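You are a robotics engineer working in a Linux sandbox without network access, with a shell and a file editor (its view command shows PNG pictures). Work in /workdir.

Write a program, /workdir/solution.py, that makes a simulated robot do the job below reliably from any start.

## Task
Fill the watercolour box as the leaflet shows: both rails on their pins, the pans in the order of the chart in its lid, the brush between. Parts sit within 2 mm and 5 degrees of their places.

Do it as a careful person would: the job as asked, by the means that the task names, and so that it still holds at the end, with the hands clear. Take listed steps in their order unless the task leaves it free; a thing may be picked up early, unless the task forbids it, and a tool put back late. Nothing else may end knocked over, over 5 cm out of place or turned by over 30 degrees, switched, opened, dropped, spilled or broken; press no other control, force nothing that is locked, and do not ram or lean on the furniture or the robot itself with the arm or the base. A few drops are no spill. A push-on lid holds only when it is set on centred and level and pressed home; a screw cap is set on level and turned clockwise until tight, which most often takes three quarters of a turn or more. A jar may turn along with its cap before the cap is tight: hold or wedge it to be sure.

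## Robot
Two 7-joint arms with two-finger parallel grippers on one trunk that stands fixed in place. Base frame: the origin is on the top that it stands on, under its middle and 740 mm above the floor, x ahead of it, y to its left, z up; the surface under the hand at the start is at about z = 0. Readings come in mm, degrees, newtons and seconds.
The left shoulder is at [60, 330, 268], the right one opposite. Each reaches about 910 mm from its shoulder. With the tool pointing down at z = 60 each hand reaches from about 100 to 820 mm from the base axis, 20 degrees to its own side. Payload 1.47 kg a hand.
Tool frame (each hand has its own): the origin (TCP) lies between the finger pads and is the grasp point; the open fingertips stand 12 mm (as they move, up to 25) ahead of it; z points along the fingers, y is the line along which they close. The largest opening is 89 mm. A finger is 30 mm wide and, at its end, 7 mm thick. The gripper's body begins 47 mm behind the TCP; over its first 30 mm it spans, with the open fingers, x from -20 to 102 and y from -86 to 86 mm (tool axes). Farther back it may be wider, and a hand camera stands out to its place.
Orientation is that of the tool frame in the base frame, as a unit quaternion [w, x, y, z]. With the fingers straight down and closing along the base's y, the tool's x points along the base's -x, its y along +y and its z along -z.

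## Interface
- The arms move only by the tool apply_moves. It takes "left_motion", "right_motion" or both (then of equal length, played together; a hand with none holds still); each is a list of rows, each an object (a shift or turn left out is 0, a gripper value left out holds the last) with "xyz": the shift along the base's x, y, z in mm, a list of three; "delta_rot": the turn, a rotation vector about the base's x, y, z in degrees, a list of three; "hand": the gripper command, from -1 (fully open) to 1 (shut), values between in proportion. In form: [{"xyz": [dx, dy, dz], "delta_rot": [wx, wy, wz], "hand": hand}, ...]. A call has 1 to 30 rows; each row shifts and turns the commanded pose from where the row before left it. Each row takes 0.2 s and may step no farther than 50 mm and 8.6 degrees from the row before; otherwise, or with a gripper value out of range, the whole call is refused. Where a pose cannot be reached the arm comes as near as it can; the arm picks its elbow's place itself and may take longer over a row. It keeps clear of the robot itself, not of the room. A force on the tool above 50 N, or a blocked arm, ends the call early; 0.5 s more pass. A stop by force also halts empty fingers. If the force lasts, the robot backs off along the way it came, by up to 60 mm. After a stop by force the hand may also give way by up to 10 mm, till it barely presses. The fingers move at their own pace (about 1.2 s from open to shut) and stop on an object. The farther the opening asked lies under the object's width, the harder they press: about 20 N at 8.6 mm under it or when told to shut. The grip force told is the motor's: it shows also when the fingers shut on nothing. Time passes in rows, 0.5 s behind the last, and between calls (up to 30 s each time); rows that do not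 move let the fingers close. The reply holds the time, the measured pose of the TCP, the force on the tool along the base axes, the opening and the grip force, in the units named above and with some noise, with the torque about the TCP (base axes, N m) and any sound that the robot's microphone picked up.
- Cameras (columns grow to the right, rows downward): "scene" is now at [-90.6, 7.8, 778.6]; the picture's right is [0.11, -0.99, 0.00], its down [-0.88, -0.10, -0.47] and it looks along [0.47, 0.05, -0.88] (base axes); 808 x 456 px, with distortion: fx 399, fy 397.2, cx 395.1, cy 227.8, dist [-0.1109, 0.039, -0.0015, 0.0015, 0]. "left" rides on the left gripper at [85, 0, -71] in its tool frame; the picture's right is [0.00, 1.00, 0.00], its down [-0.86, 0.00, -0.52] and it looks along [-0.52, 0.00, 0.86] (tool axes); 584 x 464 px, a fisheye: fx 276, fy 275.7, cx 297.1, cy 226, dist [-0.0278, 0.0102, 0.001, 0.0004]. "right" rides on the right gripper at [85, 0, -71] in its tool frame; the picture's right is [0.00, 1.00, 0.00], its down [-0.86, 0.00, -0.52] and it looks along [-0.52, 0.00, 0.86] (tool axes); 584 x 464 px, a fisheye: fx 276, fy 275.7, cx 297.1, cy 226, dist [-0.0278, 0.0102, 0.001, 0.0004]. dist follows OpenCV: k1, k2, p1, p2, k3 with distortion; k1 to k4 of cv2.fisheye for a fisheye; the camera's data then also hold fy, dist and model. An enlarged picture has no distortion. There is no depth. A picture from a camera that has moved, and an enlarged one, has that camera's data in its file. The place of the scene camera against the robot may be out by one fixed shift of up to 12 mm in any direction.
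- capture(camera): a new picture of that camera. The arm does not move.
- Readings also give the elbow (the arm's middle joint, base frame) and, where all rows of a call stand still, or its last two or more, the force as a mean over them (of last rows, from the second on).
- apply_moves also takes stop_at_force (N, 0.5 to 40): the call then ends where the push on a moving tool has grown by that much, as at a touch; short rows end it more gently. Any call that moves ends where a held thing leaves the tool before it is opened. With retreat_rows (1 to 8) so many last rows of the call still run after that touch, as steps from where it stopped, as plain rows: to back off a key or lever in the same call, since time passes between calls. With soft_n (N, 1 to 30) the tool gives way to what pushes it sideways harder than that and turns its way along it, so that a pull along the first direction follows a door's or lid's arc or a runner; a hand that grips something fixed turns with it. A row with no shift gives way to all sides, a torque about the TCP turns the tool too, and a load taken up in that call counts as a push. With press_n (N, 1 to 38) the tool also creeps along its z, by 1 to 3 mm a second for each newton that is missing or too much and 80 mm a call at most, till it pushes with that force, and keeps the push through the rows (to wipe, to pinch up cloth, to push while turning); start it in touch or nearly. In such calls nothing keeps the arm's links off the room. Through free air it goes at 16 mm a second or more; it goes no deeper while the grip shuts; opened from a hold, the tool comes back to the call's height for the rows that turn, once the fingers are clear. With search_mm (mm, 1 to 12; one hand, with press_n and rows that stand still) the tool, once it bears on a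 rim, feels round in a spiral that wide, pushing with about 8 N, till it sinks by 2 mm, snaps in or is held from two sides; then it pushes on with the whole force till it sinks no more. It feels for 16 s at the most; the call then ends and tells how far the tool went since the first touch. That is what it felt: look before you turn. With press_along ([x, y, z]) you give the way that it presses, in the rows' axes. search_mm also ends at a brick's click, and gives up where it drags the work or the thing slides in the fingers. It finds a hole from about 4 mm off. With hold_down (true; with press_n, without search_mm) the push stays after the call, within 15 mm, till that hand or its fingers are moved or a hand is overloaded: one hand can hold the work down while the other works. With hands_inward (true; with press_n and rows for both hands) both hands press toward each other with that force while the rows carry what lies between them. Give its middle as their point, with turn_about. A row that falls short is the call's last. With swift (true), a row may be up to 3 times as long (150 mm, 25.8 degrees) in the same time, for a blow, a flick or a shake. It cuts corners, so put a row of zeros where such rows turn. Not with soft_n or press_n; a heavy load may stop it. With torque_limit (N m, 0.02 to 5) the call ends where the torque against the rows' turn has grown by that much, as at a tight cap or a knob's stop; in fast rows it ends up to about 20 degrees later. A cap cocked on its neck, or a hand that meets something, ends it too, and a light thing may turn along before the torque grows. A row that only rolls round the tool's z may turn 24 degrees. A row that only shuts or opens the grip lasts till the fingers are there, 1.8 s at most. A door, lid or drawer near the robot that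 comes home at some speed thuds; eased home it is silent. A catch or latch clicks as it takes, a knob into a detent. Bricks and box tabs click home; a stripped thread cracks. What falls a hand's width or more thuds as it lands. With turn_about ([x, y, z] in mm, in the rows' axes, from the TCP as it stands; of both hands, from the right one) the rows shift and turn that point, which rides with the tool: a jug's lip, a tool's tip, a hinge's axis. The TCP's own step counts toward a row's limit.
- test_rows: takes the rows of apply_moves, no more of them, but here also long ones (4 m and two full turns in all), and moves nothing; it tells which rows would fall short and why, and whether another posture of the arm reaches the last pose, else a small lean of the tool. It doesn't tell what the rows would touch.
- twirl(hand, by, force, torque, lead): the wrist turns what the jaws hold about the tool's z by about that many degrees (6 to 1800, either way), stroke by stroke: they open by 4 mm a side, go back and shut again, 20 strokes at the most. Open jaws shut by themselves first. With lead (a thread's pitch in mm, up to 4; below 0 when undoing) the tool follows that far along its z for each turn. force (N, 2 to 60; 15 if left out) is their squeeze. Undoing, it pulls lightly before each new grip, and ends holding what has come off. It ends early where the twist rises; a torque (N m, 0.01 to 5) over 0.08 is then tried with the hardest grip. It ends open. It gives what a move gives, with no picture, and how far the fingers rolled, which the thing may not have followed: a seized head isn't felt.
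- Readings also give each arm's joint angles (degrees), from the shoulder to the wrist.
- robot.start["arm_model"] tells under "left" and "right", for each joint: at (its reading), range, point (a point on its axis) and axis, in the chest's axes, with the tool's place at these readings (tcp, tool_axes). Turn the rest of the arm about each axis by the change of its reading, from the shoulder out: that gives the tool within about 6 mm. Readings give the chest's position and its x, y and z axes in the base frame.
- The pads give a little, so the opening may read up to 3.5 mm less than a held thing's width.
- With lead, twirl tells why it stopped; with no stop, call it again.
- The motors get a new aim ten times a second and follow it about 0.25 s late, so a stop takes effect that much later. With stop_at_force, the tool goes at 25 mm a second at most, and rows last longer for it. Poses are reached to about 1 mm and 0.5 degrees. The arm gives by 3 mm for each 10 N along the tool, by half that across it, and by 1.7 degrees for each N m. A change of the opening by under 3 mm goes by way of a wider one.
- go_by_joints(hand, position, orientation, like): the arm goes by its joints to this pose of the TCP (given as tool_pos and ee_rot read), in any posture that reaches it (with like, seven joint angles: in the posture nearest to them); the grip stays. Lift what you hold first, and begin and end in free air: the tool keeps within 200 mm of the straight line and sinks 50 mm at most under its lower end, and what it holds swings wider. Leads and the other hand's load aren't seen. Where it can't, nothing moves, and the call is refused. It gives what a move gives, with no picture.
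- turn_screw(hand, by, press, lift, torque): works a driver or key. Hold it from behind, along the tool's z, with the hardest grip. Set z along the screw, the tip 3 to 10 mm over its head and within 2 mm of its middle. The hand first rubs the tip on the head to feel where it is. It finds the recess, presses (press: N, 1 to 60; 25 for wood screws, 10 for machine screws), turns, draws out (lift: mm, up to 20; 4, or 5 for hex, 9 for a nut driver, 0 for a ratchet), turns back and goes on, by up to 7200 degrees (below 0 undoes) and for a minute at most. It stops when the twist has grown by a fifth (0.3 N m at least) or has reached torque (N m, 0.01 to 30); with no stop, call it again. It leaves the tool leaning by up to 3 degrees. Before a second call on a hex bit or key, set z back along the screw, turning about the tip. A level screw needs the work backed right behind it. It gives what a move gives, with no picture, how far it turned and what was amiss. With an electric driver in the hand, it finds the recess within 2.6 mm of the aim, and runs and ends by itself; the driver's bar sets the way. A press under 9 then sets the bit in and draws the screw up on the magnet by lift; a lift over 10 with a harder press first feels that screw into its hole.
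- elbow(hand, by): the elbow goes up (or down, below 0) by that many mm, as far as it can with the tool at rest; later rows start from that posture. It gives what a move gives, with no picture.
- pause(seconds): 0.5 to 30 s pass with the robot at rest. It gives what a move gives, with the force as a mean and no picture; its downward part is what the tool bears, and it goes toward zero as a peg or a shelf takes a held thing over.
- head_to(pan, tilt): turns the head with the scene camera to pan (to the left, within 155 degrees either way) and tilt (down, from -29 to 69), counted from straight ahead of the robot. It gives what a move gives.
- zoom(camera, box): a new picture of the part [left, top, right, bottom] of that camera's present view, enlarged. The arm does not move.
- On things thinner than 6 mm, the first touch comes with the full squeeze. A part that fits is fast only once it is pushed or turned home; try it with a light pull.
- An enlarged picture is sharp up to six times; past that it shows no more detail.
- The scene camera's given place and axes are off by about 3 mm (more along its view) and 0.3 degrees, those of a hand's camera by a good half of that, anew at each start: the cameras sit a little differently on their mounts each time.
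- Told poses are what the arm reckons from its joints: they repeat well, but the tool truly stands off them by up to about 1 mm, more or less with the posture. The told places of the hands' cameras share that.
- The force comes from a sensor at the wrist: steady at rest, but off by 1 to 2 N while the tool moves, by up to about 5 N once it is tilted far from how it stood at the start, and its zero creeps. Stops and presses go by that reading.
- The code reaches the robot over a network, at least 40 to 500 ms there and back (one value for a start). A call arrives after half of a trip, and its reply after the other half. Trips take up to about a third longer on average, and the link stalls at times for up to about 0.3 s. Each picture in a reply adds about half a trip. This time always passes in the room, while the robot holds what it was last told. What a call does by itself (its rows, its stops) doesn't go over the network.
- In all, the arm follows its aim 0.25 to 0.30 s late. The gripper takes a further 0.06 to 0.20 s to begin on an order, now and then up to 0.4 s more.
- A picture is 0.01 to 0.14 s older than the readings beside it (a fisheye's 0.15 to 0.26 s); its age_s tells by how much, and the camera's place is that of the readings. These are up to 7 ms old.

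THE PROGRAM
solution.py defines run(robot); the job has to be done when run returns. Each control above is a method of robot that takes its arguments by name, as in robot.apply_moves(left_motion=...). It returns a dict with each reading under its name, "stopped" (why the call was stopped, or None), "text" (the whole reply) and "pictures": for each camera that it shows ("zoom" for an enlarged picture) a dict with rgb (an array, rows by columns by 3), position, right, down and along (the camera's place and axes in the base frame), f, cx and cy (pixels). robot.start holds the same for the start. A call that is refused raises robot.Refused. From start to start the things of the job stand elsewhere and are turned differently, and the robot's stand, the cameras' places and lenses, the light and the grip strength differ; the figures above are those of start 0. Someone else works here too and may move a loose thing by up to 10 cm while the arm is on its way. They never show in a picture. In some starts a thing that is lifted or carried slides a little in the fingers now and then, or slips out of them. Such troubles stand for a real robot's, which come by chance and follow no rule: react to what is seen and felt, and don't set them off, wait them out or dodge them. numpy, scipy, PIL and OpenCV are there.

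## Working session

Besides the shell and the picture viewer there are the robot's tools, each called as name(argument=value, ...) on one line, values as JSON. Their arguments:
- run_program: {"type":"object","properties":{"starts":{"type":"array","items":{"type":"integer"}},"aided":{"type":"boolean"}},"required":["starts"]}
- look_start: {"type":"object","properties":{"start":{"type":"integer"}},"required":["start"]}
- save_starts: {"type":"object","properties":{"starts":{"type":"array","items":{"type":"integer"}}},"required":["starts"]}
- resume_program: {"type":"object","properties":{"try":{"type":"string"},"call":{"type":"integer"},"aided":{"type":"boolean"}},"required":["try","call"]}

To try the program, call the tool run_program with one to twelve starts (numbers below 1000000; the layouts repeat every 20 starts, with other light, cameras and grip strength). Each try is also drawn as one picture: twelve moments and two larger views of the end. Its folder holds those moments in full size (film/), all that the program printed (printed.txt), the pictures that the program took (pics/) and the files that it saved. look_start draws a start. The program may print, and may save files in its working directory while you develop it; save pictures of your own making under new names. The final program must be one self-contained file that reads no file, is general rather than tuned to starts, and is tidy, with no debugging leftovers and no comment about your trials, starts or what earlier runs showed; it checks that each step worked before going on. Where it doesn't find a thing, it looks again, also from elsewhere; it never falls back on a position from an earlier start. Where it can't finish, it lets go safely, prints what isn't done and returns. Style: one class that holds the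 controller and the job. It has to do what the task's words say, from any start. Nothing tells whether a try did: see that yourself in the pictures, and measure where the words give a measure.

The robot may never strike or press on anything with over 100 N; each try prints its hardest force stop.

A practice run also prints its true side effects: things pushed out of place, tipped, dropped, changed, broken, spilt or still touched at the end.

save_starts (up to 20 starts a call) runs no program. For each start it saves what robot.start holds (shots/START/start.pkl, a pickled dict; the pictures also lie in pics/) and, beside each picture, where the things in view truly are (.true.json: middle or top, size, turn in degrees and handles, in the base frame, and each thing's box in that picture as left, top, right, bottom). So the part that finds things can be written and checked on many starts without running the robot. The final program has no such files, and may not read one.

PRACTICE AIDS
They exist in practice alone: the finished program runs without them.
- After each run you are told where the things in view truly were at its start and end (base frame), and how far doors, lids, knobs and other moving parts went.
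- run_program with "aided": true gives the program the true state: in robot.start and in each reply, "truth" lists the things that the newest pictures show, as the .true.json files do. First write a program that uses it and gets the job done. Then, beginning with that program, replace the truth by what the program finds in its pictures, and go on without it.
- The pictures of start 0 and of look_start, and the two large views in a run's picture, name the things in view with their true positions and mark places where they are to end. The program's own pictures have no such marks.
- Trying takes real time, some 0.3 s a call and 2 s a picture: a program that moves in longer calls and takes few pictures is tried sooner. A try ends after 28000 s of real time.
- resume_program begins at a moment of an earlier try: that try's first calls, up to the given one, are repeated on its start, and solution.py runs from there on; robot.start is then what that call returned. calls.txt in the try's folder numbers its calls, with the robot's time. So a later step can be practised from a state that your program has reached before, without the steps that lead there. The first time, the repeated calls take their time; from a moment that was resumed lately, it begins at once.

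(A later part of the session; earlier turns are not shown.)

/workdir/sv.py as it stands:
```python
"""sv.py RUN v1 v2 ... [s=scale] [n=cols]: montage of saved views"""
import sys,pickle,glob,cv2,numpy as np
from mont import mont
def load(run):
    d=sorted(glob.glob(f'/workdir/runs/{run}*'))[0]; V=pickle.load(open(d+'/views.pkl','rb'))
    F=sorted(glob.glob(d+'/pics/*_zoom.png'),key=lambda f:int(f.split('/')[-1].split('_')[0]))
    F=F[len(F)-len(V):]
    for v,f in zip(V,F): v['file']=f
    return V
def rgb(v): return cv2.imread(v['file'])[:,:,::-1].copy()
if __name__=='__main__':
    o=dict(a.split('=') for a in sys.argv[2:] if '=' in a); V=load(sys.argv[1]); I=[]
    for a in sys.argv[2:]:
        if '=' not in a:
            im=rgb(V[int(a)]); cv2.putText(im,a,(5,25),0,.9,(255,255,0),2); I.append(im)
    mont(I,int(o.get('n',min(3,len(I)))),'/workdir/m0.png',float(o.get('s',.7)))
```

```bash
cd /workdir; cat src/e_find.py
```

```text
    # ---------------------------------------------------------------- taking pictures

    def zoom(self, camera, box):
        """An enlarged picture of a box of pixels, and the pose of its camera as told."""
        height, width = self.robot.start["pictures"][camera]["rgb"].shape[:2]
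        box = np.clip(np.round(box), (0, 0, 40, 40), (width - 40, height - 40, width, height)).astype(int)
        picture = self.robot.zoom(camera=camera, box=box.tolist())["pictures"]["zoom"]
        told = pose(picture["position"])
        told[:3, :3] = Rotation.from_matrix(np.transpose([picture[k] for k in ("right", "down", "along")])).as_matrix()
        return picture, told

    def overlook(self):
        """The head camera's view of the table, with the level pose and the span that it covers."""
        lens = self.head
        q = (corners(*TABLE) - lens["position"]) @ np.transpose([lens[k] for k in ("right", "down", "along")])
        matrix = np.array([[lens["f"], 0, lens["cx"]], [0, lens["fy"], lens["cy"]], [0, 0, 1]])
        u = cv2.projectPoints(q, NONE, NONE, matrix, np.array(lens["dist"]))[0][:, 0]
        picture, told = self.zoom("scene", np.r_[u.min(0), u.max(0)])
        view = self.view_of(picture, pose(self.shift) @ told)
        view.plane, view.span = TABLE[0], TABLE[2][:2]
        return view

    def look(self, hand, points):
        """A hand camera's view of points of the room, with the fingers and the seated pans as blocks."""
        q = apply(inv(hand.T @ hand.mount), points)
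        q = np.clip(q[:, :2] / np.maximum(q[:, 2:], 1), -0.9, (0.9, 0.55))
        q = np.array([q.min(0), q.max(0)])
        lens = hand.lens
        angle = np.arctan(norm(q, axis=1, keepdims=True))
        u = unit(q) * angle * (1 + lens["dist"][0] * angle ** 2) * lens["f"] + (lens["cx"], lens["cy"])
        picture, told = self.zoom(hand.name, u.ravel())
        tool = hand.T.copy()
        tool[:3, :3] = told[:3, :3] @ MOUNT[:3, :3].T
        view = self.view_of(picture, tool @ hand.mount)
        view.tool, half, tip = tool, hand.opening / 2, fingertip(hand.opening)
        view.blocks = [(tool, (-20, -90, -80), (30, 90, -47))] + self.seated(PAN)
        for side in (pose(), pose(yaw=180)):
            view.blocks += [(tool @ side, (-16.5, half, -20), (16.5, half + 7.5, tip)),
                            (tool @ side, (-16.5, half, -20), (16.5, half + 13, tip - 12)),
                            (tool @ side, (-16.5, half, -60), (16.5, half + 40, tip - 35))]
        return view

    def lookouts(self):
        """The hands' views of the table from above, for what the head does not see."""
        for hand in self.hands:
            for x, y in ((330, 230), (330, 20), (170, 60)):
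                self.move(hand, pose((x, hand.side * y, 260), -90) @ DOWN)
                below = pose(apply(hand.T, (-90, 0, 260)))
                view = self.look(hand, corners(below, (-300, -300, 0), (300, 300, 0)))
                view.plane, view.span = below, (230, 230)
                yield view
            self.park()

    def study(self, kind, spot):
        """Three close views of a part's surroundings, from above and two sides; none if out of reach."""
        scale, options = 1 if kind is PAN else 1.6, []
        for hand, yaw in product(self.hands, range(0, 360, 30)):
            route = [pose((*spot[:2, 3], 0), yaw) @ pose(85 * EX + scale * np.array(at)) @ DOWN
                     for at in ((-15, 0, TRAVEL), (-15, 0, 90), (-90, 70, 90), (-90, -70, 90))]
            options.append((self.strain(hand, route, self.outline(40)), hand, route))
        for cost, hand, route in sorted(options, key=lambda option: option[0])[:6]:
            if cost < 100 and self.reaches(hand, route):
                self.grip(hand, 40)
                self.move(hand, route[0])
                views = []
                for T in route[1:]:
                    self.move(hand, T)
                    views.append(self.look(hand, corners(*block(kind, flat(spot, 8), 22 * scale ** 2))))
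                if self.over_box(spot):
                    self.move(hand, raised(self.box @ DOWN, 80))
                    self.sight_box(hand)
                self.park()
                return views
        return []

    @staticmethod
    def behind(view, blocks):
        return SimpleNamespace(**{**vars(view), "blocks": blocks})

    def seated(self, *kinds):
        """The parts of some kinds that sit in the box, as blocks."""
        return [block(step.kind, self.box @ step.place) for step in STEPS
                if step.name in self.done and any(step.kind is kind for kind in kinds)]

    @staticmethod
    def carried(hand):
        return [block(hand.load.kind, hand.T @ hand.load.grasp)] if hand.load else []

    def over_box(self, T):
        return gap([flat(T, 10)[:3, 3]], [block(BOX, self.box)]) < 0

    def calibrate(self, hand):
        """Measures where a hand's camera sits: across its view by the fingers, along it by the box."""
        self.grip(hand, 40)
        self.move(hand, raised(self.box @ DOWN, TRAVEL))
        self.move(hand, raised(self.box @ DOWN, 80))
        half, tip = hand.opening / 2, fingertip(hand.opening)
        fingers = SimpleNamespace(channel="white", bleed=0, either=False, edges=np.vstack([
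            piece for s in (-1, 1) for piece in (
                edge((15.9, s * (half + 7), tip - 18), (15.9, s * (half + 7), tip - 6), s * EY, 2),
                edge((15, s * (half + 2.5), tip - 1), (15, s * (half + 5.5), tip - 1), EZ, 1),
                edge((9, s * half, tip - 0.96), (-9, s * half, tip - 0.96), EZ, 3),
                edge((-14.6, s * half, tip - 8), (-14.6, s * half, tip - 24), -EX, 2.7))]))
        view = self.look(hand, corners(hand.T, (-16, -half - 10, tip - 25), (16, half + 10, tip + 3)))
        seen = self.fit([self.behind(view, [])], fingers, view.tool, (2, 2, 3, 0.05, 0.05, 0.15), 4)
        if seen.share < 0.6:
            raise RuntimeError("the fingers do not show clearly")
        hand.mount = pose(-between(view.tool, seen.T)[:3]) @ MOUNT
        view = self.sight_box(hand)
        seen = self.fit([view], BOX, self.box, (3, 3, 5, 0.1, 0.1, 2), 2.5)
        if seen.share < 0.7:
            raise RuntimeError("the box does not show clearly")
        hand.mount = pose(seen.T[2, 3] * np.array([-0.94, 0, 1])) @ hand.mount
        hand.calibrated = True

    # ---------------------------------------------------------------- finding things

    def find_box(self, view):
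        """Takes the box's pose, and at first the chart's colours, from a view of the table that shows them."""
        seen = max((self.fit([view], BOX, T, (5, 5, 10, 0.3, 0.3, 3), 4)
                    for T in self.search(view, BOX, view.plane, view.span, 180, 3)), key=lambda seen: seen.count)
        if seen.share < 0.65 or seen.count < 100:
            return False
        view.T = raised(view.T, -seen.T[2, 3])
        self.box = flat(seen.T)
        if self.chart is None:
            self.chart = np.array([self.colour(view, self.box @ pose(at)) for at in SWATCHES])
        return True

    def survey(self):
        """Finds the box, with the head or else with the hands. Returns the head's view."""
        self.park()
        view = self.overlook()
        if not any(map(self.find_box, chain([view], self.lookouts()))):
            raise RuntimeError("the box is not in sight")
        self.park()
        view.box = self.box
        self.first = self.first or view
        return view

    def is_brush(self, view, T):
        """Whether the colours along a pose are those of the red handle, the ferrule and the hair."""
        x, y = np.meshgrid(np.r_[-96, 54, 75, -76:40:8], np.arange(-3, 4))
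        red = self.sample(view, view.red, apply(T, np.dstack([x, y, 0 * x + 4.5])))[0].max(0)
        handle = np.percentile(red[3:], 20)
        return handle > 20 and max(red[:2]) < 0.5 * handle and red[2] > 0.2 * handle

    def find_loose(self, view, kind):
        """The poses of a kind's level parts that a view shows outside their places, the surest first."""
        if kind is BRUSH:
            return [T for T in self.search(view, kind, raised(view.plane, 12), view.span, 180, 12)
                    if self.is_brush(view, T)]
        taken = [T for T, _, _ in self.seated(kind)]
        if kind is PAN:
            fits = [self.fit([view], kind, T, (3, 3, 0.3, 0.3, 0.3, 4), 2)
                    for T in self.search(view, kind, view.plane, view.span, 90, 120)]
            fits = sorted((seen for seen in fits if seen.contrast > 40), key=lambda seen: -seen.contrast)
            taken += [self.box @ pose(at) for at in SWATCHES]
        else:
            fits = sorted((self.fit([view], kind, T, (3, 3, 4, 0.3, 0.3, 4), 2)
                           for T in self.search(view, kind, view.plane, view.span, 90, 8)),
                          key=lambda seen: -seen.count)
        poses = []
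        for seen in fits:
            if (all(apart(seen.T, T) > kind.spacing for T in taken + poses)
                    and seen.count > 0.85 * len(kind.edges) and gap([seen.T[:3, 3]], [LEAFLET]) > -25):
                poses.append(flat(seen.T))
        return poses

    def unlikeness(self, view, T):
        """How far the paint of a pan is from each colour of the chart."""
        off = self.colour(view, T @ pose(13 * EZ)) - self.chart
        return norm(off - 0.6 * off.mean(1, keepdims=True), axis=1)

    def pan_shown(self, view, step):
        """The swatch that is most like the pan in a step's place, or None if a view shows no pan there."""
        place = self.box @ step.place
        seen = self.fit([view], PAN, place, (2, 2, 0.3, 0.3, 0.3, 3), 2)
        return self.unlikeness(view, seen.T).argmin() if seen.share > 0.7 and apart(seen.T, place) < 3 else None

    def take_stock(self, view, step):
        """Notes the parts that lie on the table in a view. Returns the poses of all that fit a step."""
        for kind in (RAIL, PAN, BRUSH):
            steps = [other for other in STEPS if other.kind is kind and other.name not in self.done]
            poses = self.find_loose(view, kind)[:len(steps) + 3 * (kind is PAN)] if steps else []
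            self.loose += [(kind, T) for T in poses if not self.over_box(T)]
            if kind is step.kind:
                wanted, swatches = poses, [other.swatch for other in steps if kind is PAN]
        if step.kind is not PAN:
            return wanted
        costs = np.reshape([self.unlikeness(view, T) for T in wanted], (-1, 12))[:, swatches]
        return [wanted[i] for i, j in zip(*linear_sum_assignment(np.minimum(costs, 0.6)))
                if swatches[j] == step.swatch and costs[i, j] < 0.5]

    def changes(self, view, earlier):
        """Where the head's view shows something that an earlier one did not, even if the box has moved."""
        x, y = np.meshgrid(*[np.arange(-span, span, 1.5) for span in view.span])
        grid = apply(view.plane, np.dstack([x, y, 0 * x + 16]))
        now, inside = self.sample(view, view.white / view.grey.mean(), grid)
        then = earlier.white / earlier.grey.mean()
        others = (gaussian_filter(now, 8), self.sample(view, then, grid)[0],
                  self.sample(earlier, then, apply(earlier.box @ inv(view.box), grid))[0])
        news = inside * np.min([gaussian_filter(np.abs(now - other), 5) for other in others], 0)
        return [pose(at) for at in grid[(news == maximum_filter(news, 15)) & (news > 0.05)]]

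    def examine(self, kind, spot, known):
        """The pose of a part that lies anyhow near a spot and is none of the known blocks, or None."""
        views = self.study(kind, spot)
        if not views:
            return None
        middles = [corners(*other).mean(0) for other in known]
        if kind is PAN:
            kind, guesses = FALLEN, self.search_fallen(views, spot, middles)
        else:
            guesses = [T for rough in self.search(views[0], kind, flat(spot, 10), (60, 60), 24, 2)
                       for z, pitch, roll in product((-8, 0, 8), (-6, 0, 6), (-22, 0, 22) if kind is RAIL else (0,))
                       for T in self.search(views[0], kind, rough @ pose(z * EZ, 0, pitch, roll), (9, 9), 0, 1)]
        fits = [self.fit(views, kind, T, (3, 3, 3, 0.01 if kind is BRUSH else 8, 8, 8), 2.5) for T in guesses]
        fits = [seen for seen in fits if seen.share > 0.66 and seen.count > len(kind.edges) * 0.7
                and lowest(kind, seen.T) > -2
                and all(norm(corners(*block(kind, seen.T)).mean(0) - at) > 6 for at in middles)]
        return max(fits, key=lambda seen: seen.count * seen.share).T if fits else None

    def find_stray(self, step, view, wanted):
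        """Looks closely wherever a part that went astray may lie. Returns its pose, or None."""
        known = self.seated(step.kind)
        if step.kind is PAN:
            known += [block(PAN, T) for kind, T in self.loose if kind is PAN and not any(T is W for W in wanted)]
            spots = wanted + self.changes(view, self.before or view) + [
                T for T in self.changes(view, self.first) if not self.over_box(T)]
            spots.sort(key=lambda T: apart(T, self.focus))
        else:
            spots = sorted(wanted, key=lambda T: apart(T, self.focus))
            spots.insert(sum(apart(T, self.focus) < 100 for T in spots), self.focus)
        spots = [T for k, T in enumerate(spots) if all(apart(T, other) > 15 for other in spots[:k])]
        return next((T for T in (self.examine(step.kind, spot, known) for spot in spots[:4]) if T is not None), None)

    def locate(self, step, view, wary):
        """The kind and the poses of what could be taken up for a step."""
        self.loose = []
        wanted = self.take_stock(view, step)
        parts = [T for T in wanted if not self.over_box(T)]
        if wary or not parts or len(parts) < len(wanted):
            stray = self.find_stray(step, view, wanted)
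            if stray is not None and step.kind is not PAN:
                return step.kind, [stray]
            if stray is not None and not any(np.abs(between(T, stray)[:3]).max() < 3 and stray[2, 2] > 0.99
                                             for T in parts):
                return FALLEN, [stray]
        else:
            self.before = view
        others = ([T for T in self.take_stock(other, step) if not self.over_box(T)] for other in self.lookouts())
        parts = next(filter(None, chain([parts], others)), None)
        self.park()
        if not parts:
            raise RuntimeError(f"{step.name} is not in sight")
        return step.kind, parts

    def match(self, view, kind, guess, span, turn=12):
        """The pose of a thing that lies within span and turn of a guess, and is tilted like it."""
        starts = [guess] if kind is FALLEN else self.search(view, kind, guess, (span, span), turn, 3)
        seen = max((self.fit([view], kind, T, (3, 3, 1, 0.2, 0.2, 3), 2.5) for T in starts),
                   key=lambda seen: seen.count)
        if seen.share < 0.55 or seen.count < 18:
            raise RuntimeError("a thing is no longer where it was seen")
        return guess @ twist(between(guess, seen.T) * (1, 1, 1, 0, 0, 1))

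    def sight_box(self, hand):
        """Measures the box from above it. Returns the view."""
        view = self.look(hand, corners(self.box, (-105, -75, 4), (105, 130, 4)))
        cover = view.blocks + self.carried(hand)
        try:
            box = flat(self.match(self.behind(view, cover + self.seated(RAIL)), BOX, self.box, 22))
        except RuntimeError:
            box = flat(self.match(self.behind(view, cover), BOX, self.box, 120, 45))
        if apart(box, self.box) < 18:
            self.shift = self.shift + (box - self.box)[:3, 3]
        self.box = box
        return view

    def sight_pocket(self, hand, step):
        """Measures a pan's pocket, as its rail has play on the pins. Returns its pose and the view."""
        place, rail = self.box @ step.place, STEPS[step.row].place
        view = self.look(hand, np.vstack([corners(place, (-30, -24, 5), (18, 24, 5)), corners(*self.carried(hand)[0])]))
        seen = self.fit([self.behind(view, view.blocks + self.carried(hand))],
                        RAIL, self.box @ rail, (1.5, 1.5, 0.2, 0.2, 0.2, 0.5), 2)
        place = seen.T @ inv(rail) @ step.place
        return flat(place, place[2, 3]) if seen.share > 0.55 else None, view
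```

```bash
cd /workdir; cat src/f_job.py src/g_run.py src/z_dev.py
```

```text
    # ---------------------------------------------------------------- choosing a grip

    @staticmethod
    def hold(width, offset, height, lean=0):
        """A grip across y, with the middle of the fingers' ends at an offset along x and a height."""
        return pose((offset, 0, height), pitch=lean) @ pose(fingertip(width) * EZ) @ DOWN

    @staticmethod
    def outline(opening):
        """Points on the fingers, their links, the gripper's body and the camera, in the tool's frame."""
        half, tip = opening / 2, fingertip(opening)
        return np.array([(x, s * (half + out), tip - back) for s in (-1, 1) for x in np.linspace(-15.5, 15.5, 9)
                         for out, back in ((0, 0), (3.5, 0), (7, 0), (7, 6), (12.5, 12), (20, 30), (40, 70))]
                        + [(102, y, -61) for y in (-25, 0, 25)])

    def risk(self, tools, width, play, obstacles):
        """For each of some tool poses, the cost of how near the fingers come to things, open or shut."""
        points = np.vstack([self.outline(width), self.outline(width + play)])
        room = gap(np.array([apply(T, points) for T in tools]), obstacles)
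        return 100 * np.exp(-room / 1.5) + 30 * np.exp(-room / 6)

    def obstacles(self, kind, part):
        """The blocks that the fingers must clear at a part, with a floor for whatever it lies on."""
        blocks = [block(other, T) for other, T in self.loose if other.low != kind.low or apart(T, part) > kind.spacing]
        blocks += self.seated(RAIL, PAN, BRUSH) + [(self.box, *fitting) for fitting in FITTINGS] + self.blocked
        return ([other for other in blocks if gap([part[:3, 3]], [other]) < 130]
                + [(raised(TABLE[0], max(0, lowest(kind, part) - 3)), *TABLE[1:])])

    def free_spot(self, kind, T):
        """A part's pose, moved to a bare spot of the table nearby that both hands reach."""
        blocks = [block(*other) for other in self.loose] + [block(BOX, self.box)]
        cover = apply(T, list(product(*np.linspace(kind.low, kind.high, 7).T[:2], [0]))) - T[:3, 3]
        spots = [np.array([x, y, 5]) for x in range(150, 440, 20) for y in range(-200, 260, 20)
                 if all(260 < norm((x, y) - hand.shoulder) < 640 for hand in self.hands)]
        spot = max(spots, key=lambda at: min(gap(at + cover * (1, 1, 0), blocks), 45) - 0.03 * norm(at - T[:3, 3]))
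        return pose((*(spot - T[:3, 3])[:2], -lowest(kind, T))) @ T

    def direct(self, step, kind, part):
        """The ways to take a part straight to its place."""
        width, obstacles = 2 * kind.high[1], self.obstacles(kind, part)
        for flip, yaw, play in product(range(0, 360, kind.period), (0, 180), (kind.play, kind.slack)):
            turned, grip = part @ pose(yaw=flip), pose(step.offset * EX, yaw) @ self.hold(width, 0, kind.tips)
            cost = yaw / 30 + 20 * (play < kind.play) + self.risk([turned @ grip], width, play, obstacles)[0]
            yield dict(part=turned, goal=self.box @ step.place, grip=grip, width=width, play=play, cost=cost, final=True)

    def detours(self, step, kind, part):
        """The ways to take a part to a free spot, where a pan that has fallen is tipped toward upright.

        laid is the part's pose in a level frame in which the fingers close along y.
        """
        obstacles, spot = self.obstacles(kind, part), self.free_spot(step.kind, pose(part[:3, 3], yaw_of(self.box)))
        for turn, (lean, tip) in product(QUARTER_TURNS, [(lean, 0) for lean in (0, 20, -20, 32, 45)]
                                         + [(-30, 75), (45, -75)]):
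            points = corners(*block(kind, turn))
            length, width, height = np.ptp(points, axis=0)
            laid = pose(height / 2 * EZ - points.mean(0)) @ turn
            upright = (pose(pitch=90 * np.sign(tip)) @ laid)[2, 2]
            if (part @ inv(laid))[2, 2] < 0.6 or width > 45 or tip and (upright < laid[2, 2] + 0.5 or length > 25):
                continue
            goal = pose(pitch=tip) @ laid
            goal = raised(goal, -lowest(kind, goal))
            section = list(product(np.arange(0.5 - length / 2, length / 2), [0], np.arange(0.5, height)))
            at = np.array(list(product(np.linspace(-1, 1, 15) * min(length / 2 + 12, 45), np.arange(1, height + 8, 1.5))))
            holds = np.array([self.hold(width, *place, lean) for place in at])
            q = np.array([apply(inv(T), section) for T in holds])
            area = np.sum((np.abs(q[..., 0]) < 14) & (q[..., 2] < fingertip(width) - 0.5), 1)
            firm = area > kind.area
            if not firm.any():
                continue
            grips = inv(laid) @ holds[firm]
            costs = (1500 / np.minimum(area[firm], 150) + np.abs(at[firm, 0]) / 6
                     + self.risk(goal @ grips, width, kind.slack, [(pose(), *TABLE[1:])]) / 2)
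            cost, k, play = min((total.min(), total.argmin(), play) for play in (kind.play, kind.slack) for total in [
                costs + 20 * (play < kind.play) + self.risk(part @ grips, width, play, obstacles)])
            for spin in range(0, 360, 180 if length > 45 else 90):
                yield dict(part=part, goal=spot @ pose(yaw=spin) @ goal, grip=grips[k], width=width, play=play,
                           cost=cost + 60 + abs(lean) / 3 + 120 * (1 - upright), final=False)

    @staticmethod
    def route(plan):
        """The tool's poses from above a part to where it is to go. By the arm's foot, it lifts backward."""
        taken = plan.part @ plan.grip
        above, lift = taken @ pose(-55 * EZ), plan.kind.carry - lowest(plan.kind, plan.part)
        way = taken[:3, 2] / taken[2, 2] if norm(taken[:2, 3] - plan.hand.shoulder) < 200 else EZ
        return [raised(above, TRAVEL - above[2, 3]), above, taken, pose(lift * way) @ taken,
                aloft(plan.kind, plan.goal) @ plan.grip, plan.goal @ plan.grip]

    def choose(self, step, kind, parts, limit):
        """The best plan that an arm can follow: into the box if that costs under a limit, else any."""
        plans = []
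        for ways, limit in ((self.direct, limit), (self.detours, 700))[kind is FALLEN:]:
            for hand, way in product(self.hands, [way for part in parts for way in ways(step, kind, part)]):
                plan = SimpleNamespace(hand=hand, kind=kind, **way)
                route = self.route(plan)
                points = np.vstack([self.outline(plan.width + plan.play), corners(*block(kind, inv(plan.grip)))])
                plan.cost += (self.strain(hand, route[:3] + self.arc(hand, route[3], route[4], 4) + route[5:], points)
                              + abs(wrap(yaw_of(route[3]) - yaw_of(route[4]))) / 20)
                plans.append(plan)
            plans.sort(key=lambda plan: -plan.cost)
            while plans and plans[-1].cost < limit:
                plan = plans.pop()
                if self.reaches(plan.hand, self.route(plan)):
                    return plan
        raise RuntimeError(f"no hand reaches {step.name}")

    # ---------------------------------------------------------------- handling a part

    def pick(self, plan):
        """Measures a part from close by, grips it and lifts it."""
        hand, kind, part, route = plan.hand, plan.kind, plan.part, self.route(plan)
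        self.focus = part
        self.move(hand, route[0])
        self.grip(hand, plan.width + plan.play)
        for distance, span, turn in ((55, 14, 12), (25, 4, 0)):
            self.move(hand, part @ plan.grip @ pose(-distance * EZ))
            part = self.match(self.look(hand, corners(*block(kind, part, span + 4))), kind, part, span, turn)
        if abs(part[2, 3] - plan.part[2, 3]) > 2.5:
            raise RuntimeError("the part does not lie as it seemed to")
        if self.descend(hand, part @ plan.grip, (20, 15, 10, 6, 3, 1, 0)) > 1.2:
            half, tip = hand.opening / 2, fingertip(hand.opening)
            self.blocked += [(hand.T @ pose(yaw=yaw), (-15, half + 1, tip), (15, half + 7, tip + 12)) for yaw in (0, 180)]
            self.move(hand, hand.aim @ pose(-28 * EZ), step=10)
            raise RuntimeError("the fingers met something on the way down")
        grasp = inv(plan.grip @ pose(between(part @ plan.grip, hand.T)[:3] * (1, 0, 1)))
        self.grip(hand, plan.width - 8.5)
        hand.load = SimpleNamespace(kind=kind, width=plan.width, grasp=grasp, first=grasp)
        self.check_hold(hand)
        self.blocked = []
        self.move(hand, pose((route[3] - route[2])[:3, 3]) @ hand.aim, step=15)

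    def carry(self, hand, T, step=25):
        """Brings the hand's load over a pose, at carrying height."""
        self.move(hand, aloft(hand.load.kind, T) @ inv(hand.load.grasp), step)

    def let_go(self, hand):
        """Opens the fingers a little and draws them back."""
        load, hand.load = hand.load, None
        self.grip(hand, load.width + load.kind.slack)
        self.move(hand, hand.aim @ pose(-28 * EZ), step=10)

    def set_down(self, hand, T):
        """Sets the hand's load down at a pose on the table."""
        self.carry(hand, T)
        self.descend(hand, T @ inv(hand.load.grasp), (24, 18, 14, 11, 8, 6, 4, 2, 0.5))
        self.let_go(hand)

    def check_grasp(self, hand, view):
        """Measures how the load sits in the fingers and takes up a slide. Returns the grasp to aim with."""
        load = hand.load
        seen = self.fit([view], load.kind, view.tool @ load.grasp, (4, 0.3, 4, 0.3, 8, 0.3), 4)
        if seen.share < 0.6:
            raise RuntimeError("the part does not show clearly in the fingers")
        slide = between(view.tool @ load.grasp, seen.T) * (1, 0, 1, 0, 1, 0)
        load.grasp = load.grasp @ twist(slide * (np.abs(slide) > 1))
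        if (np.abs(between(load.first, load.grasp)[::2]) > (2.5, 4, 6)).any():
            raise RuntimeError("the part has slid too far in the fingers")
        if load.kind is not PAN:
            return load.grasp
        seen = self.fit([view], PAN, view.tool @ load.grasp, (3, 0.3, 0.1, 0.2, 0.2, 0.3), 2)
        return load.grasp @ pose(between(view.tool @ load.grasp, seen.T)[0] * EX)

    def hover(self, hand, step):
        """Measures a step's place and the load from above. Returns the place and the grasp."""
        for _ in range(4):
            self.carry(hand, self.box @ pose((-step.offset, *step.place[1:3, 3])))
            before = self.box
            view = self.sight_box(hand)
            place = self.box @ step.place
            if np.abs(between(before, self.box)).max() > 15:
                continue
            if step.kind is PAN:
                self.carry(hand, place @ pose((-16 * np.sign(hand.load.grasp[0, 0]), 0, 0)))
                place, view = self.sight_pocket(hand, step)
            if place is not None:
                return place, self.check_grasp(hand, view)
        self.focus = self.box @ step.place
        raise RuntimeError(f"the place of {step.name} cannot be made out")

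    def insert(self, hand, step):
        """Lowers the hand's load into its place and lets go. Returns that place."""
        for miss in ((0, 0), (0, 0), (1.2, 0), (-1.2, 0), (0, 1.2), (0, -1.2)):
            place, grasp = self.hover(hand, step)
            aim = place @ pose((*miss, 0))
            self.move(hand, aloft(step.kind, aim) @ inv(grasp), step=15)
            if self.descend(hand, aim @ inv(grasp), step.kind.heights) < step.kind.heights[-1] + 1.8:
                self.let_go(hand)
                return place
            self.move(hand, aloft(step.kind, aim) @ inv(grasp), step=15)
        raise RuntimeError(f"{step.name} does not go in")

    @staticmethod
    def lies_at(kind, T, place):
        """Whether a part's pose is that of a place."""
        return any(apart(T, place) < kind.tolerance and norm(between(place, turned)[3:]) < 4
                   and np.abs(corners(*block(kind, turned)) - corners(*block(kind, place)))[:, 2].max() < 2
                   for turned in (T @ pose(yaw=flip) for flip in range(0, 360, kind.period)))

    def sits(self, hand, step, place):
        """Whether the hand's camera shows the part that it has let go in its place."""
        if step.kind is PAN:
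            view = self.look(hand, corners(*block(PAN, place, 8)))
        else:
            view = self.sight_box(hand)
            place = self.box @ step.place
        seen = self.fit([view], step.kind, place, (2, 2, 0.2, 0.01 if step.kind is BRUSH else 3, 3, 3), 2.5)
        return seen.share > 0.6 and self.lies_at(step.kind, seen.T, place)

    def recover(self):
        """Sets down what a hand still holds: on a free spot, or else right below it."""
        focus = self.focus
        for hand, way in product(self.hands, ("aside", "below", "here")):
            if hand.load:
                kind, T = hand.load.kind, hand.T @ hand.load.grasp
                try:
                    if way == "here":
                        self.let_go(hand)
                    else:
                        self.carry(hand, T, step=15)
                        self.set_down(hand, self.free_spot(kind, T) if way == "aside" else raised(T, -lowest(kind, T)))
                except self.troubles as trouble:
                    print(f"While setting down: {trouble}")
        self.focus = focus

    # ---------------------------------------------------------------- the job

    def review(self, view):
        """Opens again the step of each pan that the head's view does not show in its place."""
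        for step in STEPS:
            if step.kind is PAN and step.name in self.done - self.examined and self.pan_shown(view, step) != step.swatch:
                print(f"{step.name} does not show in its place")
                self.done.remove(step.name)
                self.focus = self.box @ step.place

    def attempt(self, last):
        """Looks at the table and does the next thing, given how the last try ended. Returns how this one did."""
        view = self.survey()
        for hand in self.hands:
            if not hand.calibrated:
                self.calibrate(hand)
                return "ready"
        if last == "placed":
            self.review(view)
        step = next((step for step in STEPS if step.name not in self.done), None)
        if step is None:
            return "finished"
        kind, parts = self.locate(step, view, wary=last == "trouble")
        if (self.lies_at(step.kind, parts[0], self.box @ step.place)
                and (kind is not FALLEN or self.pan_shown(view, step) in (None, step.swatch))):
            self.examined.add(step.name)
        else:
            plan = self.choose(step, kind, parts, 700 if last == "moved" else 100)
            self.pick(plan)
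            if not plan.final:
                self.set_down(plan.hand, plan.goal)
                return "moved"
            if not self.sits(plan.hand, step, self.insert(plan.hand, step)):
                raise RuntimeError(f"{step.name} does not sit in its place")
        self.done.add(step.name)
        return "placed"

    def work(self):
        """Does the steps in their order, and gives up after a dozen tries that bring it no further."""
        self.robot.head_to(pan=0, tilt=62)
        self.head = self.robot.capture(camera="scene")["pictures"]["scene"]
        last, most, idle = "ready", 0, 0
        while last != "finished" and idle < 12:
            try:
                last = self.attempt(last)
            except self.troubles as trouble:
                print(f"Trouble: {trouble}")
                last = "trouble"
                self.recover()
            most, idle = (len(self.done), 0) if len(self.done) > most else (most, idle + 1)
        try:
            self.park()
        except self.troubles as trouble:
            print(f"The arms are not parked: {trouble}")
        missing = [step.name for step in STEPS if step.name not in self.done]
        print("Not done: " + ", ".join(missing) if missing else "The box is filled.")


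def run(robot):
    BoxFiller(robot).work()


import pickle, time, traceback
np.set_printoptions(precision=2, suppress=True, linewidth=200)
LOG = open('log.txt', 'w')
def log(*a): print(*a, file=LOG, flush=True)
def brief(T): return np.r_[T[:3, 3], yaw_of(T)]
def tilt(T): return round(float(np.degrees(np.arccos(np.clip(T[2, 2], -1, 1)))), 1)
NAMES = {id(BOX): 'box', id(RAIL): 'rail', id(PAN): 'pan', id(BRUSH): 'brush', id(FALLEN): 'fallen'}
class Counting:
    def __init__(s, robot):
        s.r = robot; s.n = 0; s.start = robot.start; s.Refused = robot.Refused; s.last = None
        s.resumed = not all(k in s.start.get('pictures', {}) for k in ('left', 'right', 'scene')) or s.start.get('time_s', 9) > 1
        if s.resumed:
            s.start = dict(robot.pause(seconds=0.5))
            s.start['pictures'] = {k: robot.capture(camera=k)['pictures'][k] for k in ('left', 'right', 'scene')}
    def __getattr__(s, k):
        f = getattr(s.r, k)
        def g(**kw):
            s.n += 1; o = f(**kw); s.last = o
            if o.get('stopped'): log('   STOPPED', s.n, o['stopped'][:90])
            return o
        return g
class Dev(BoxFiller):
    nview = 0; quiet = 0
    def hush(self, f, *a, **k):
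        self.quiet += 1
        try: return f(*a, **k)
        finally: self.quiet -= 1
    def view_of(self, picture, place):
        v = BoxFiller.view_of(picture, place); v.n = self.nview; self.nview += 1; v.call = self.robot.n
        self.views.append(v)
        for old in self.views[:-8]:
            if old is not self.first and old is not self.before and not hasattr(old, 'box'): old.rgb = old.white = old.red = None
        return v
    def save(self):
        pickle.dump([dict(call=v.call, T=v.T, f=v.f, centre=v.centre, blocks=v.blocks, **{k: getattr(v, k, None) for k in ('tool', 'box', 'plane', 'span')}) for v in self.views], open('views.pkl', 'wb'))
    def fit(self, views, kind, guess, spread, reach):
        f = super().fit(views, kind, guess, spread, reach); self.fits.append(f)
        if not self.quiet: log(f'     fit v{[v.n for v in views]}', NAMES.get(id(kind), 'fingers'), brief(f.T), 'd', between(guess, f.T), f'share {f.share:.2f} n {f.count} c {f.contrast:.0f}')
        return f
    def match(self, view, kind, guess, *a, **k):
        self.fits = []
        try: T = self.hush(super().match, view, kind, guess, *a, **k)
        except RuntimeError: log(f'     match v{view.n}', NAMES[id(kind)], 'FAILED', brief(guess), [(round(float(f.share), 2), f.count) for f in self.fits]); raise
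        f = max(self.fits, key=lambda f: f.count)
        log(f'     match v{view.n}', NAMES[id(kind)], brief(T), 'd', between(guess, f.T), f'share {f.share:.2f} n {f.count}'); return T
    def find_box(self, view):
        self.fits = []; r = self.hush(super().find_box, view); f = max(self.fits, key=lambda f: f.count)
        log(f'   box v{view.n}', r, brief(f.T), f'share {f.share:.2f} n {f.count}', 'shift', self.shift[:2]); return r
    def find_loose(self, view, kind):
        r = self.hush(super().find_loose, view, kind)
        log('   loose', NAMES[id(kind)], len(r), [tuple(int(x) for x in brief(T)[[0, 1, 3]]) for T in r] if len(r) < 4 else ''); return r
    def pan_shown(self, view, step):
        self.fits = []; r = self.hush(super().pan_shown, view, step); f = self.fits[0]; u = self.unlikeness(view, f.T)
        self.shown.append((f.share, apart(f.T, self.box @ step.place), np.delete(u, step.swatch).min() - u[step.swatch])); return r
    def review(self, view):
        self.shown = []; super().review(view)
        if self.shown: S = np.array(self.shown); log(f'   review share {S[:, 0].min():.2f} off {S[:, 1].max():.2f} colour margin {S[:, 2].min():.2f}')
    def changes(self, view, earlier):
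        r = super().changes(view, earlier); log(f'   changes v{view.n} v{earlier.n}', [tuple(int(x) for x in T[:2, 3]) for T in r][:12]); return r
    def study(self, kind, spot):
        q, self.quiet = self.quiet, 0
        try: r = super().study(kind, spot)
        finally: self.quiet = q
        self.fits = []; self.studied = [v.n for v in r]; return r
    def examine(self, kind, spot, known):
        T = self.hush(super().examine, kind, spot, known); F = sorted(self.fits, key=lambda f: -f.count * f.share)[:3]
        log('   examine', brief(spot), 'views', self.studied, '->', None if T is None else (brief(T), tilt(T)), [(round(float(f.share), 2), f.count) for f in F])
        if T is not None: self.found.append((self.studied, NAMES[id(kind)], T)); pickle.dump(self.found, open('found.pkl', 'wb'))
        return T
    def choose(self, step, *a):
        t = time.time(); p = super().choose(step, *a)
        log('   plan', step.name, p.hand.name, 'final' if p.final else 'RELOCATE', f'cost {p.cost:.0f} w {p.width:.0f}+{p.play} {time.time() - t:.0f}s', brief(p.part), 'tilt', tilt(p.part), 'grip', self.polar(p.hand, p.part @ p.grip).round(), 'goal', brief(p.goal).round(), tilt(p.goal), self.polar(p.hand, p.goal @ p.grip).round()); return p
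    def reaches(self, hand, route):
        r = super().reaches(hand, route)
        if not r: log('   unreachable', hand.name, self.robot.last['text'][:160].replace('\n', ' '))
        return r
    def descend(self, hand, goal, heights):
        h = super().descend(hand, goal, heights)
        log(f'    descend c{self.robot.n} left {h:.2f}', between(goal, hand.T), 'F', self.robot.last.get(hand.name + '_mean force')); return h
    def grip(self, hand, w):
        super().grip(hand, w); log(f'    grip {w:.1f} -> {hand.opening}')
    def sits(self, hand, *a):
        r = super().sits(hand, *a); log('   sits', r); return r
    def attempt(self, last):
        log(f'== done {len(self.done)} last {last} call {self.robot.n} t {time.time() - self.t0:.0f}'); self.fits = []; self.shown = []
        try: return super().attempt(last)
        except Exception as e:
            log('  TROUBLE', self.robot.n, e)
            if not isinstance(e, RuntimeError): log(traceback.format_exc())
            raise
def start(robot, cls=None):
    d = (cls or Dev)(Counting(robot)); d.views = []; d.found = []; d.fits = []; d.t0 = time.time(); return d
def go(d):
    try: d.work()
    except Exception: print(traceback.format_exc()[-900:])
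    finally: d.save(); print('calls', d.robot.n, 'real', round(time.time() - d.t0), 'done', len(d.done))
def run(robot): go(start(robot))
```

```bash
cd /workdir; ls -t | head -40; cat off.py; ls -t *.py | head -3 | xargs tail -n 40
```

```text
m0.png
off.py
__pycache__
solution.py
final.py
sv.py
tum3.pkl
tum3.py
tum2.py
tum.pkl
tum.py
runs
src
src_v1
cbr.py
cz.py
st.py
tb.py
cb.py
mk.sh
chk.py
t_survey.py
t2.py
br.py
m1.png
exp4.py
exp3.py
exp2.py
exp.py
leaf.py
cal7.py
ctl.py
fing.pkl
cal6.py
cal5.py
cal4.py
vis.py
fix0.pkl
cal2.py
cal3.py
import pickle,glob,re,sys
exec(open('/workdir/final.py').read())
from sv import load,rgb
np.set_printoptions(precision=2,suppress=True,linewidth=190)
s=BoxFiller.__new__(BoxFiller)
def mk(d):
    v=s.view_of(dict(rgb=rgb(d),f=d['f'],cx=d['centre'][0],cy=d['centre'][1]),d['T']); v.blocks=d['blocks']; v.tool=d['tool']; v.box=d.get('box'); v.plane=TABLE[0] if d.get('plane') is None else d['plane']; v.span=d.get('span') or TABLE[2][:2]; return v
def brief(T): return np.r_[T[:3,3],yaw_of(T)]
def logged(run,pat):
    out=[]
    for l in open(sorted(glob.glob(f'/workdir/runs/{run}*'))[0]+'/log.txt'):
        m=re.search(pat+r' \[([^\]]*)\]',l)
        if m: a=[float(x) for x in m.group(2).split()]; out.append((int(m.group(1)),pose(a[:3],a[3])))
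    return out
s.chart=None; s.done=set(); s.loose=[]; s.blocked=[]
==> off.py <==
import pickle,glob,re,sys
exec(open('/workdir/final.py').read())
from sv import load,rgb
np.set_printoptions(precision=2,suppress=True,linewidth=190)
s=BoxFiller.__new__(BoxFiller)
def mk(d):
    v=s.view_of(dict(rgb=rgb(d),f=d['f'],cx=d['centre'][0],cy=d['centre'][1]),d['T']); v.blocks=d['blocks']; v.tool=d['tool']; v.box=d.get('box'); v.plane=TABLE[0] if d.get('plane') is None else d['plane']; v.span=d.get('span') or TABLE[2][:2]; return v
def brief(T): return np.r_[T[:3,3],yaw_of(T)]
def logged(run,pat):
    out=[]
    for l in open(sorted(glob.glob(f'/workdir/runs/{run}*'))[0]+'/log.txt'):
        m=re.search(pat+r' \[([^\]]*)\]',l)
        if m: a=[float(x) for x in m.group(2).split()]; out.append((int(m.group(1)),pose(a[:3],a[3])))
    return out
s.chart=None; s.done=set(); s.loose=[]; s.blocked=[]

==> solution.py <==
    def changes(self, view, earlier):
        r = super().changes(view, earlier); log(f'   changes v{view.n} v{earlier.n}', [tuple(int(x) for x in T[:2, 3]) for T in r][:12]); return r
    def study(self, kind, spot):
        q, self.quiet = self.quiet, 0
        try: r = super().study(kind, spot)
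        finally: self.quiet = q
        self.fits = []; self.studied = [v.n for v in r]; return r
    def examine(self, kind, spot, known):
        T = self.hush(super().examine, kind, spot, known); F = sorted(self.fits, key=lambda f: -f.count * f.share)[:3]
        log('   examine', brief(spot), 'views', self.studied, '->', None if T is None else (brief(T), tilt(T)), [(round(float(f.share), 2), f.count) for f in F])
        if T is not None: self.found.append((self.studied, NAMES[id(kind)], T)); pickle.dump(self.found, open('found.pkl', 'wb'))
        return T
    def choose(self, step, *a):
        t = time.time(); p = super().choose(step, *a)
        log('   plan', step.name, p.hand.name, 'final' if p.final else 'RELOCATE', f'cost {p.cost:.0f} w {p.width:.0f}+{p.play} {time.time() - t:.0f}s', brief(p.part), 'tilt', tilt(p.part), 'grip', self.polar(p.hand, p.part @ p.grip).round(), 'goal', brief(p.goal).round(), tilt(p.goal), self.polar(p.hand, p.goal @ p.grip).round()); return p
    def reaches(self, hand, route):
        r = super().reaches(hand, route)
        if not r: log('   unreachable', hand.name, self.robot.last['text'][:160].replace('\n', ' '))
        return r
    def descend(self, hand, goal, heights):
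        h = super().descend(hand, goal, heights)
        log(f'    descend c{self.robot.n} left {h:.2f}', between(goal, hand.T), 'F', self.robot.last.get(hand.name + '_mean force')); return h
    def grip(self, hand, w):
        super().grip(hand, w); log(f'    grip {w:.1f} -> {hand.opening}')
    def sits(self, hand, *a):
        r = super().sits(hand, *a); log('   sits', r); return r
    def attempt(self, last):
        log(f'== done {len(self.done)} last {last} call {self.robot.n} t {time.time() - self.t0:.0f}'); self.fits = []; self.shown = []
        try: return super().attempt(last)
        except Exception as e:
            log('  TROUBLE', self.robot.n, e)
            if not isinstance(e, RuntimeError): log(traceback.format_exc())
            raise
def start(robot, cls=None):
    d = (cls or Dev)(Counting(robot)); d.views = []; d.found = []; d.fits = []; d.t0 = time.time(); return d
def go(d):
    try: d.work()
    except Exception: print(traceback.format_exc()[-900:])
    finally: d.save(); print('calls', d.robot.n, 'real', round(time.time() - d.t0), 'done', len(d.done))
def run(robot): go(start(robot))

==> final.py <==
        if step is None:
            return "finished"
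        kind, parts = self.locate(step, view, wary=last == "trouble")
        if (self.lies_at(step.kind, parts[0], self.box @ step.place)
                and (kind is not FALLEN or self.pan_shown(view, step) in (None, step.swatch))):
            self.examined.add(step.name)
        else:
            plan = self.choose(step, kind, parts, 700 if last == "moved" else 100)
            self.pick(plan)
            if not plan.final:
                self.set_down(plan.hand, plan.goal)
                return "moved"
            if not self.sits(plan.hand, step, self.insert(plan.hand, step)):
                raise RuntimeError(f"{step.name} does not sit in its place")
        self.done.add(step.name)
        return "placed"

    def work(self):
        """Does the steps in their order, and gives up after a dozen tries that bring it no further."""
        self.robot.head_to(pan=0, tilt=62)
        self.head = self.robot.capture(camera="scene")["pictures"]["scene"]
        last, most, idle = "ready", 0, 0
        while last != "finished" and idle < 12:
            try:
                last = self.attempt(last)
            except self.troubles as trouble:
                print(f"Trouble: {trouble}")
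                last = "trouble"
                self.recover()
            most, idle = (len(self.done), 0) if len(self.done) > most else (most, idle + 1)
        try:
            self.park()
        except self.troubles as trouble:
            print(f"The arms are not parked: {trouble}")
        missing = [step.name for step in STEPS if step.name not in self.done]
        print("Not done: " + ", ".join(missing) if missing else "The box is filled.")


def run(robot):
    BoxFiller(robot).work()
```

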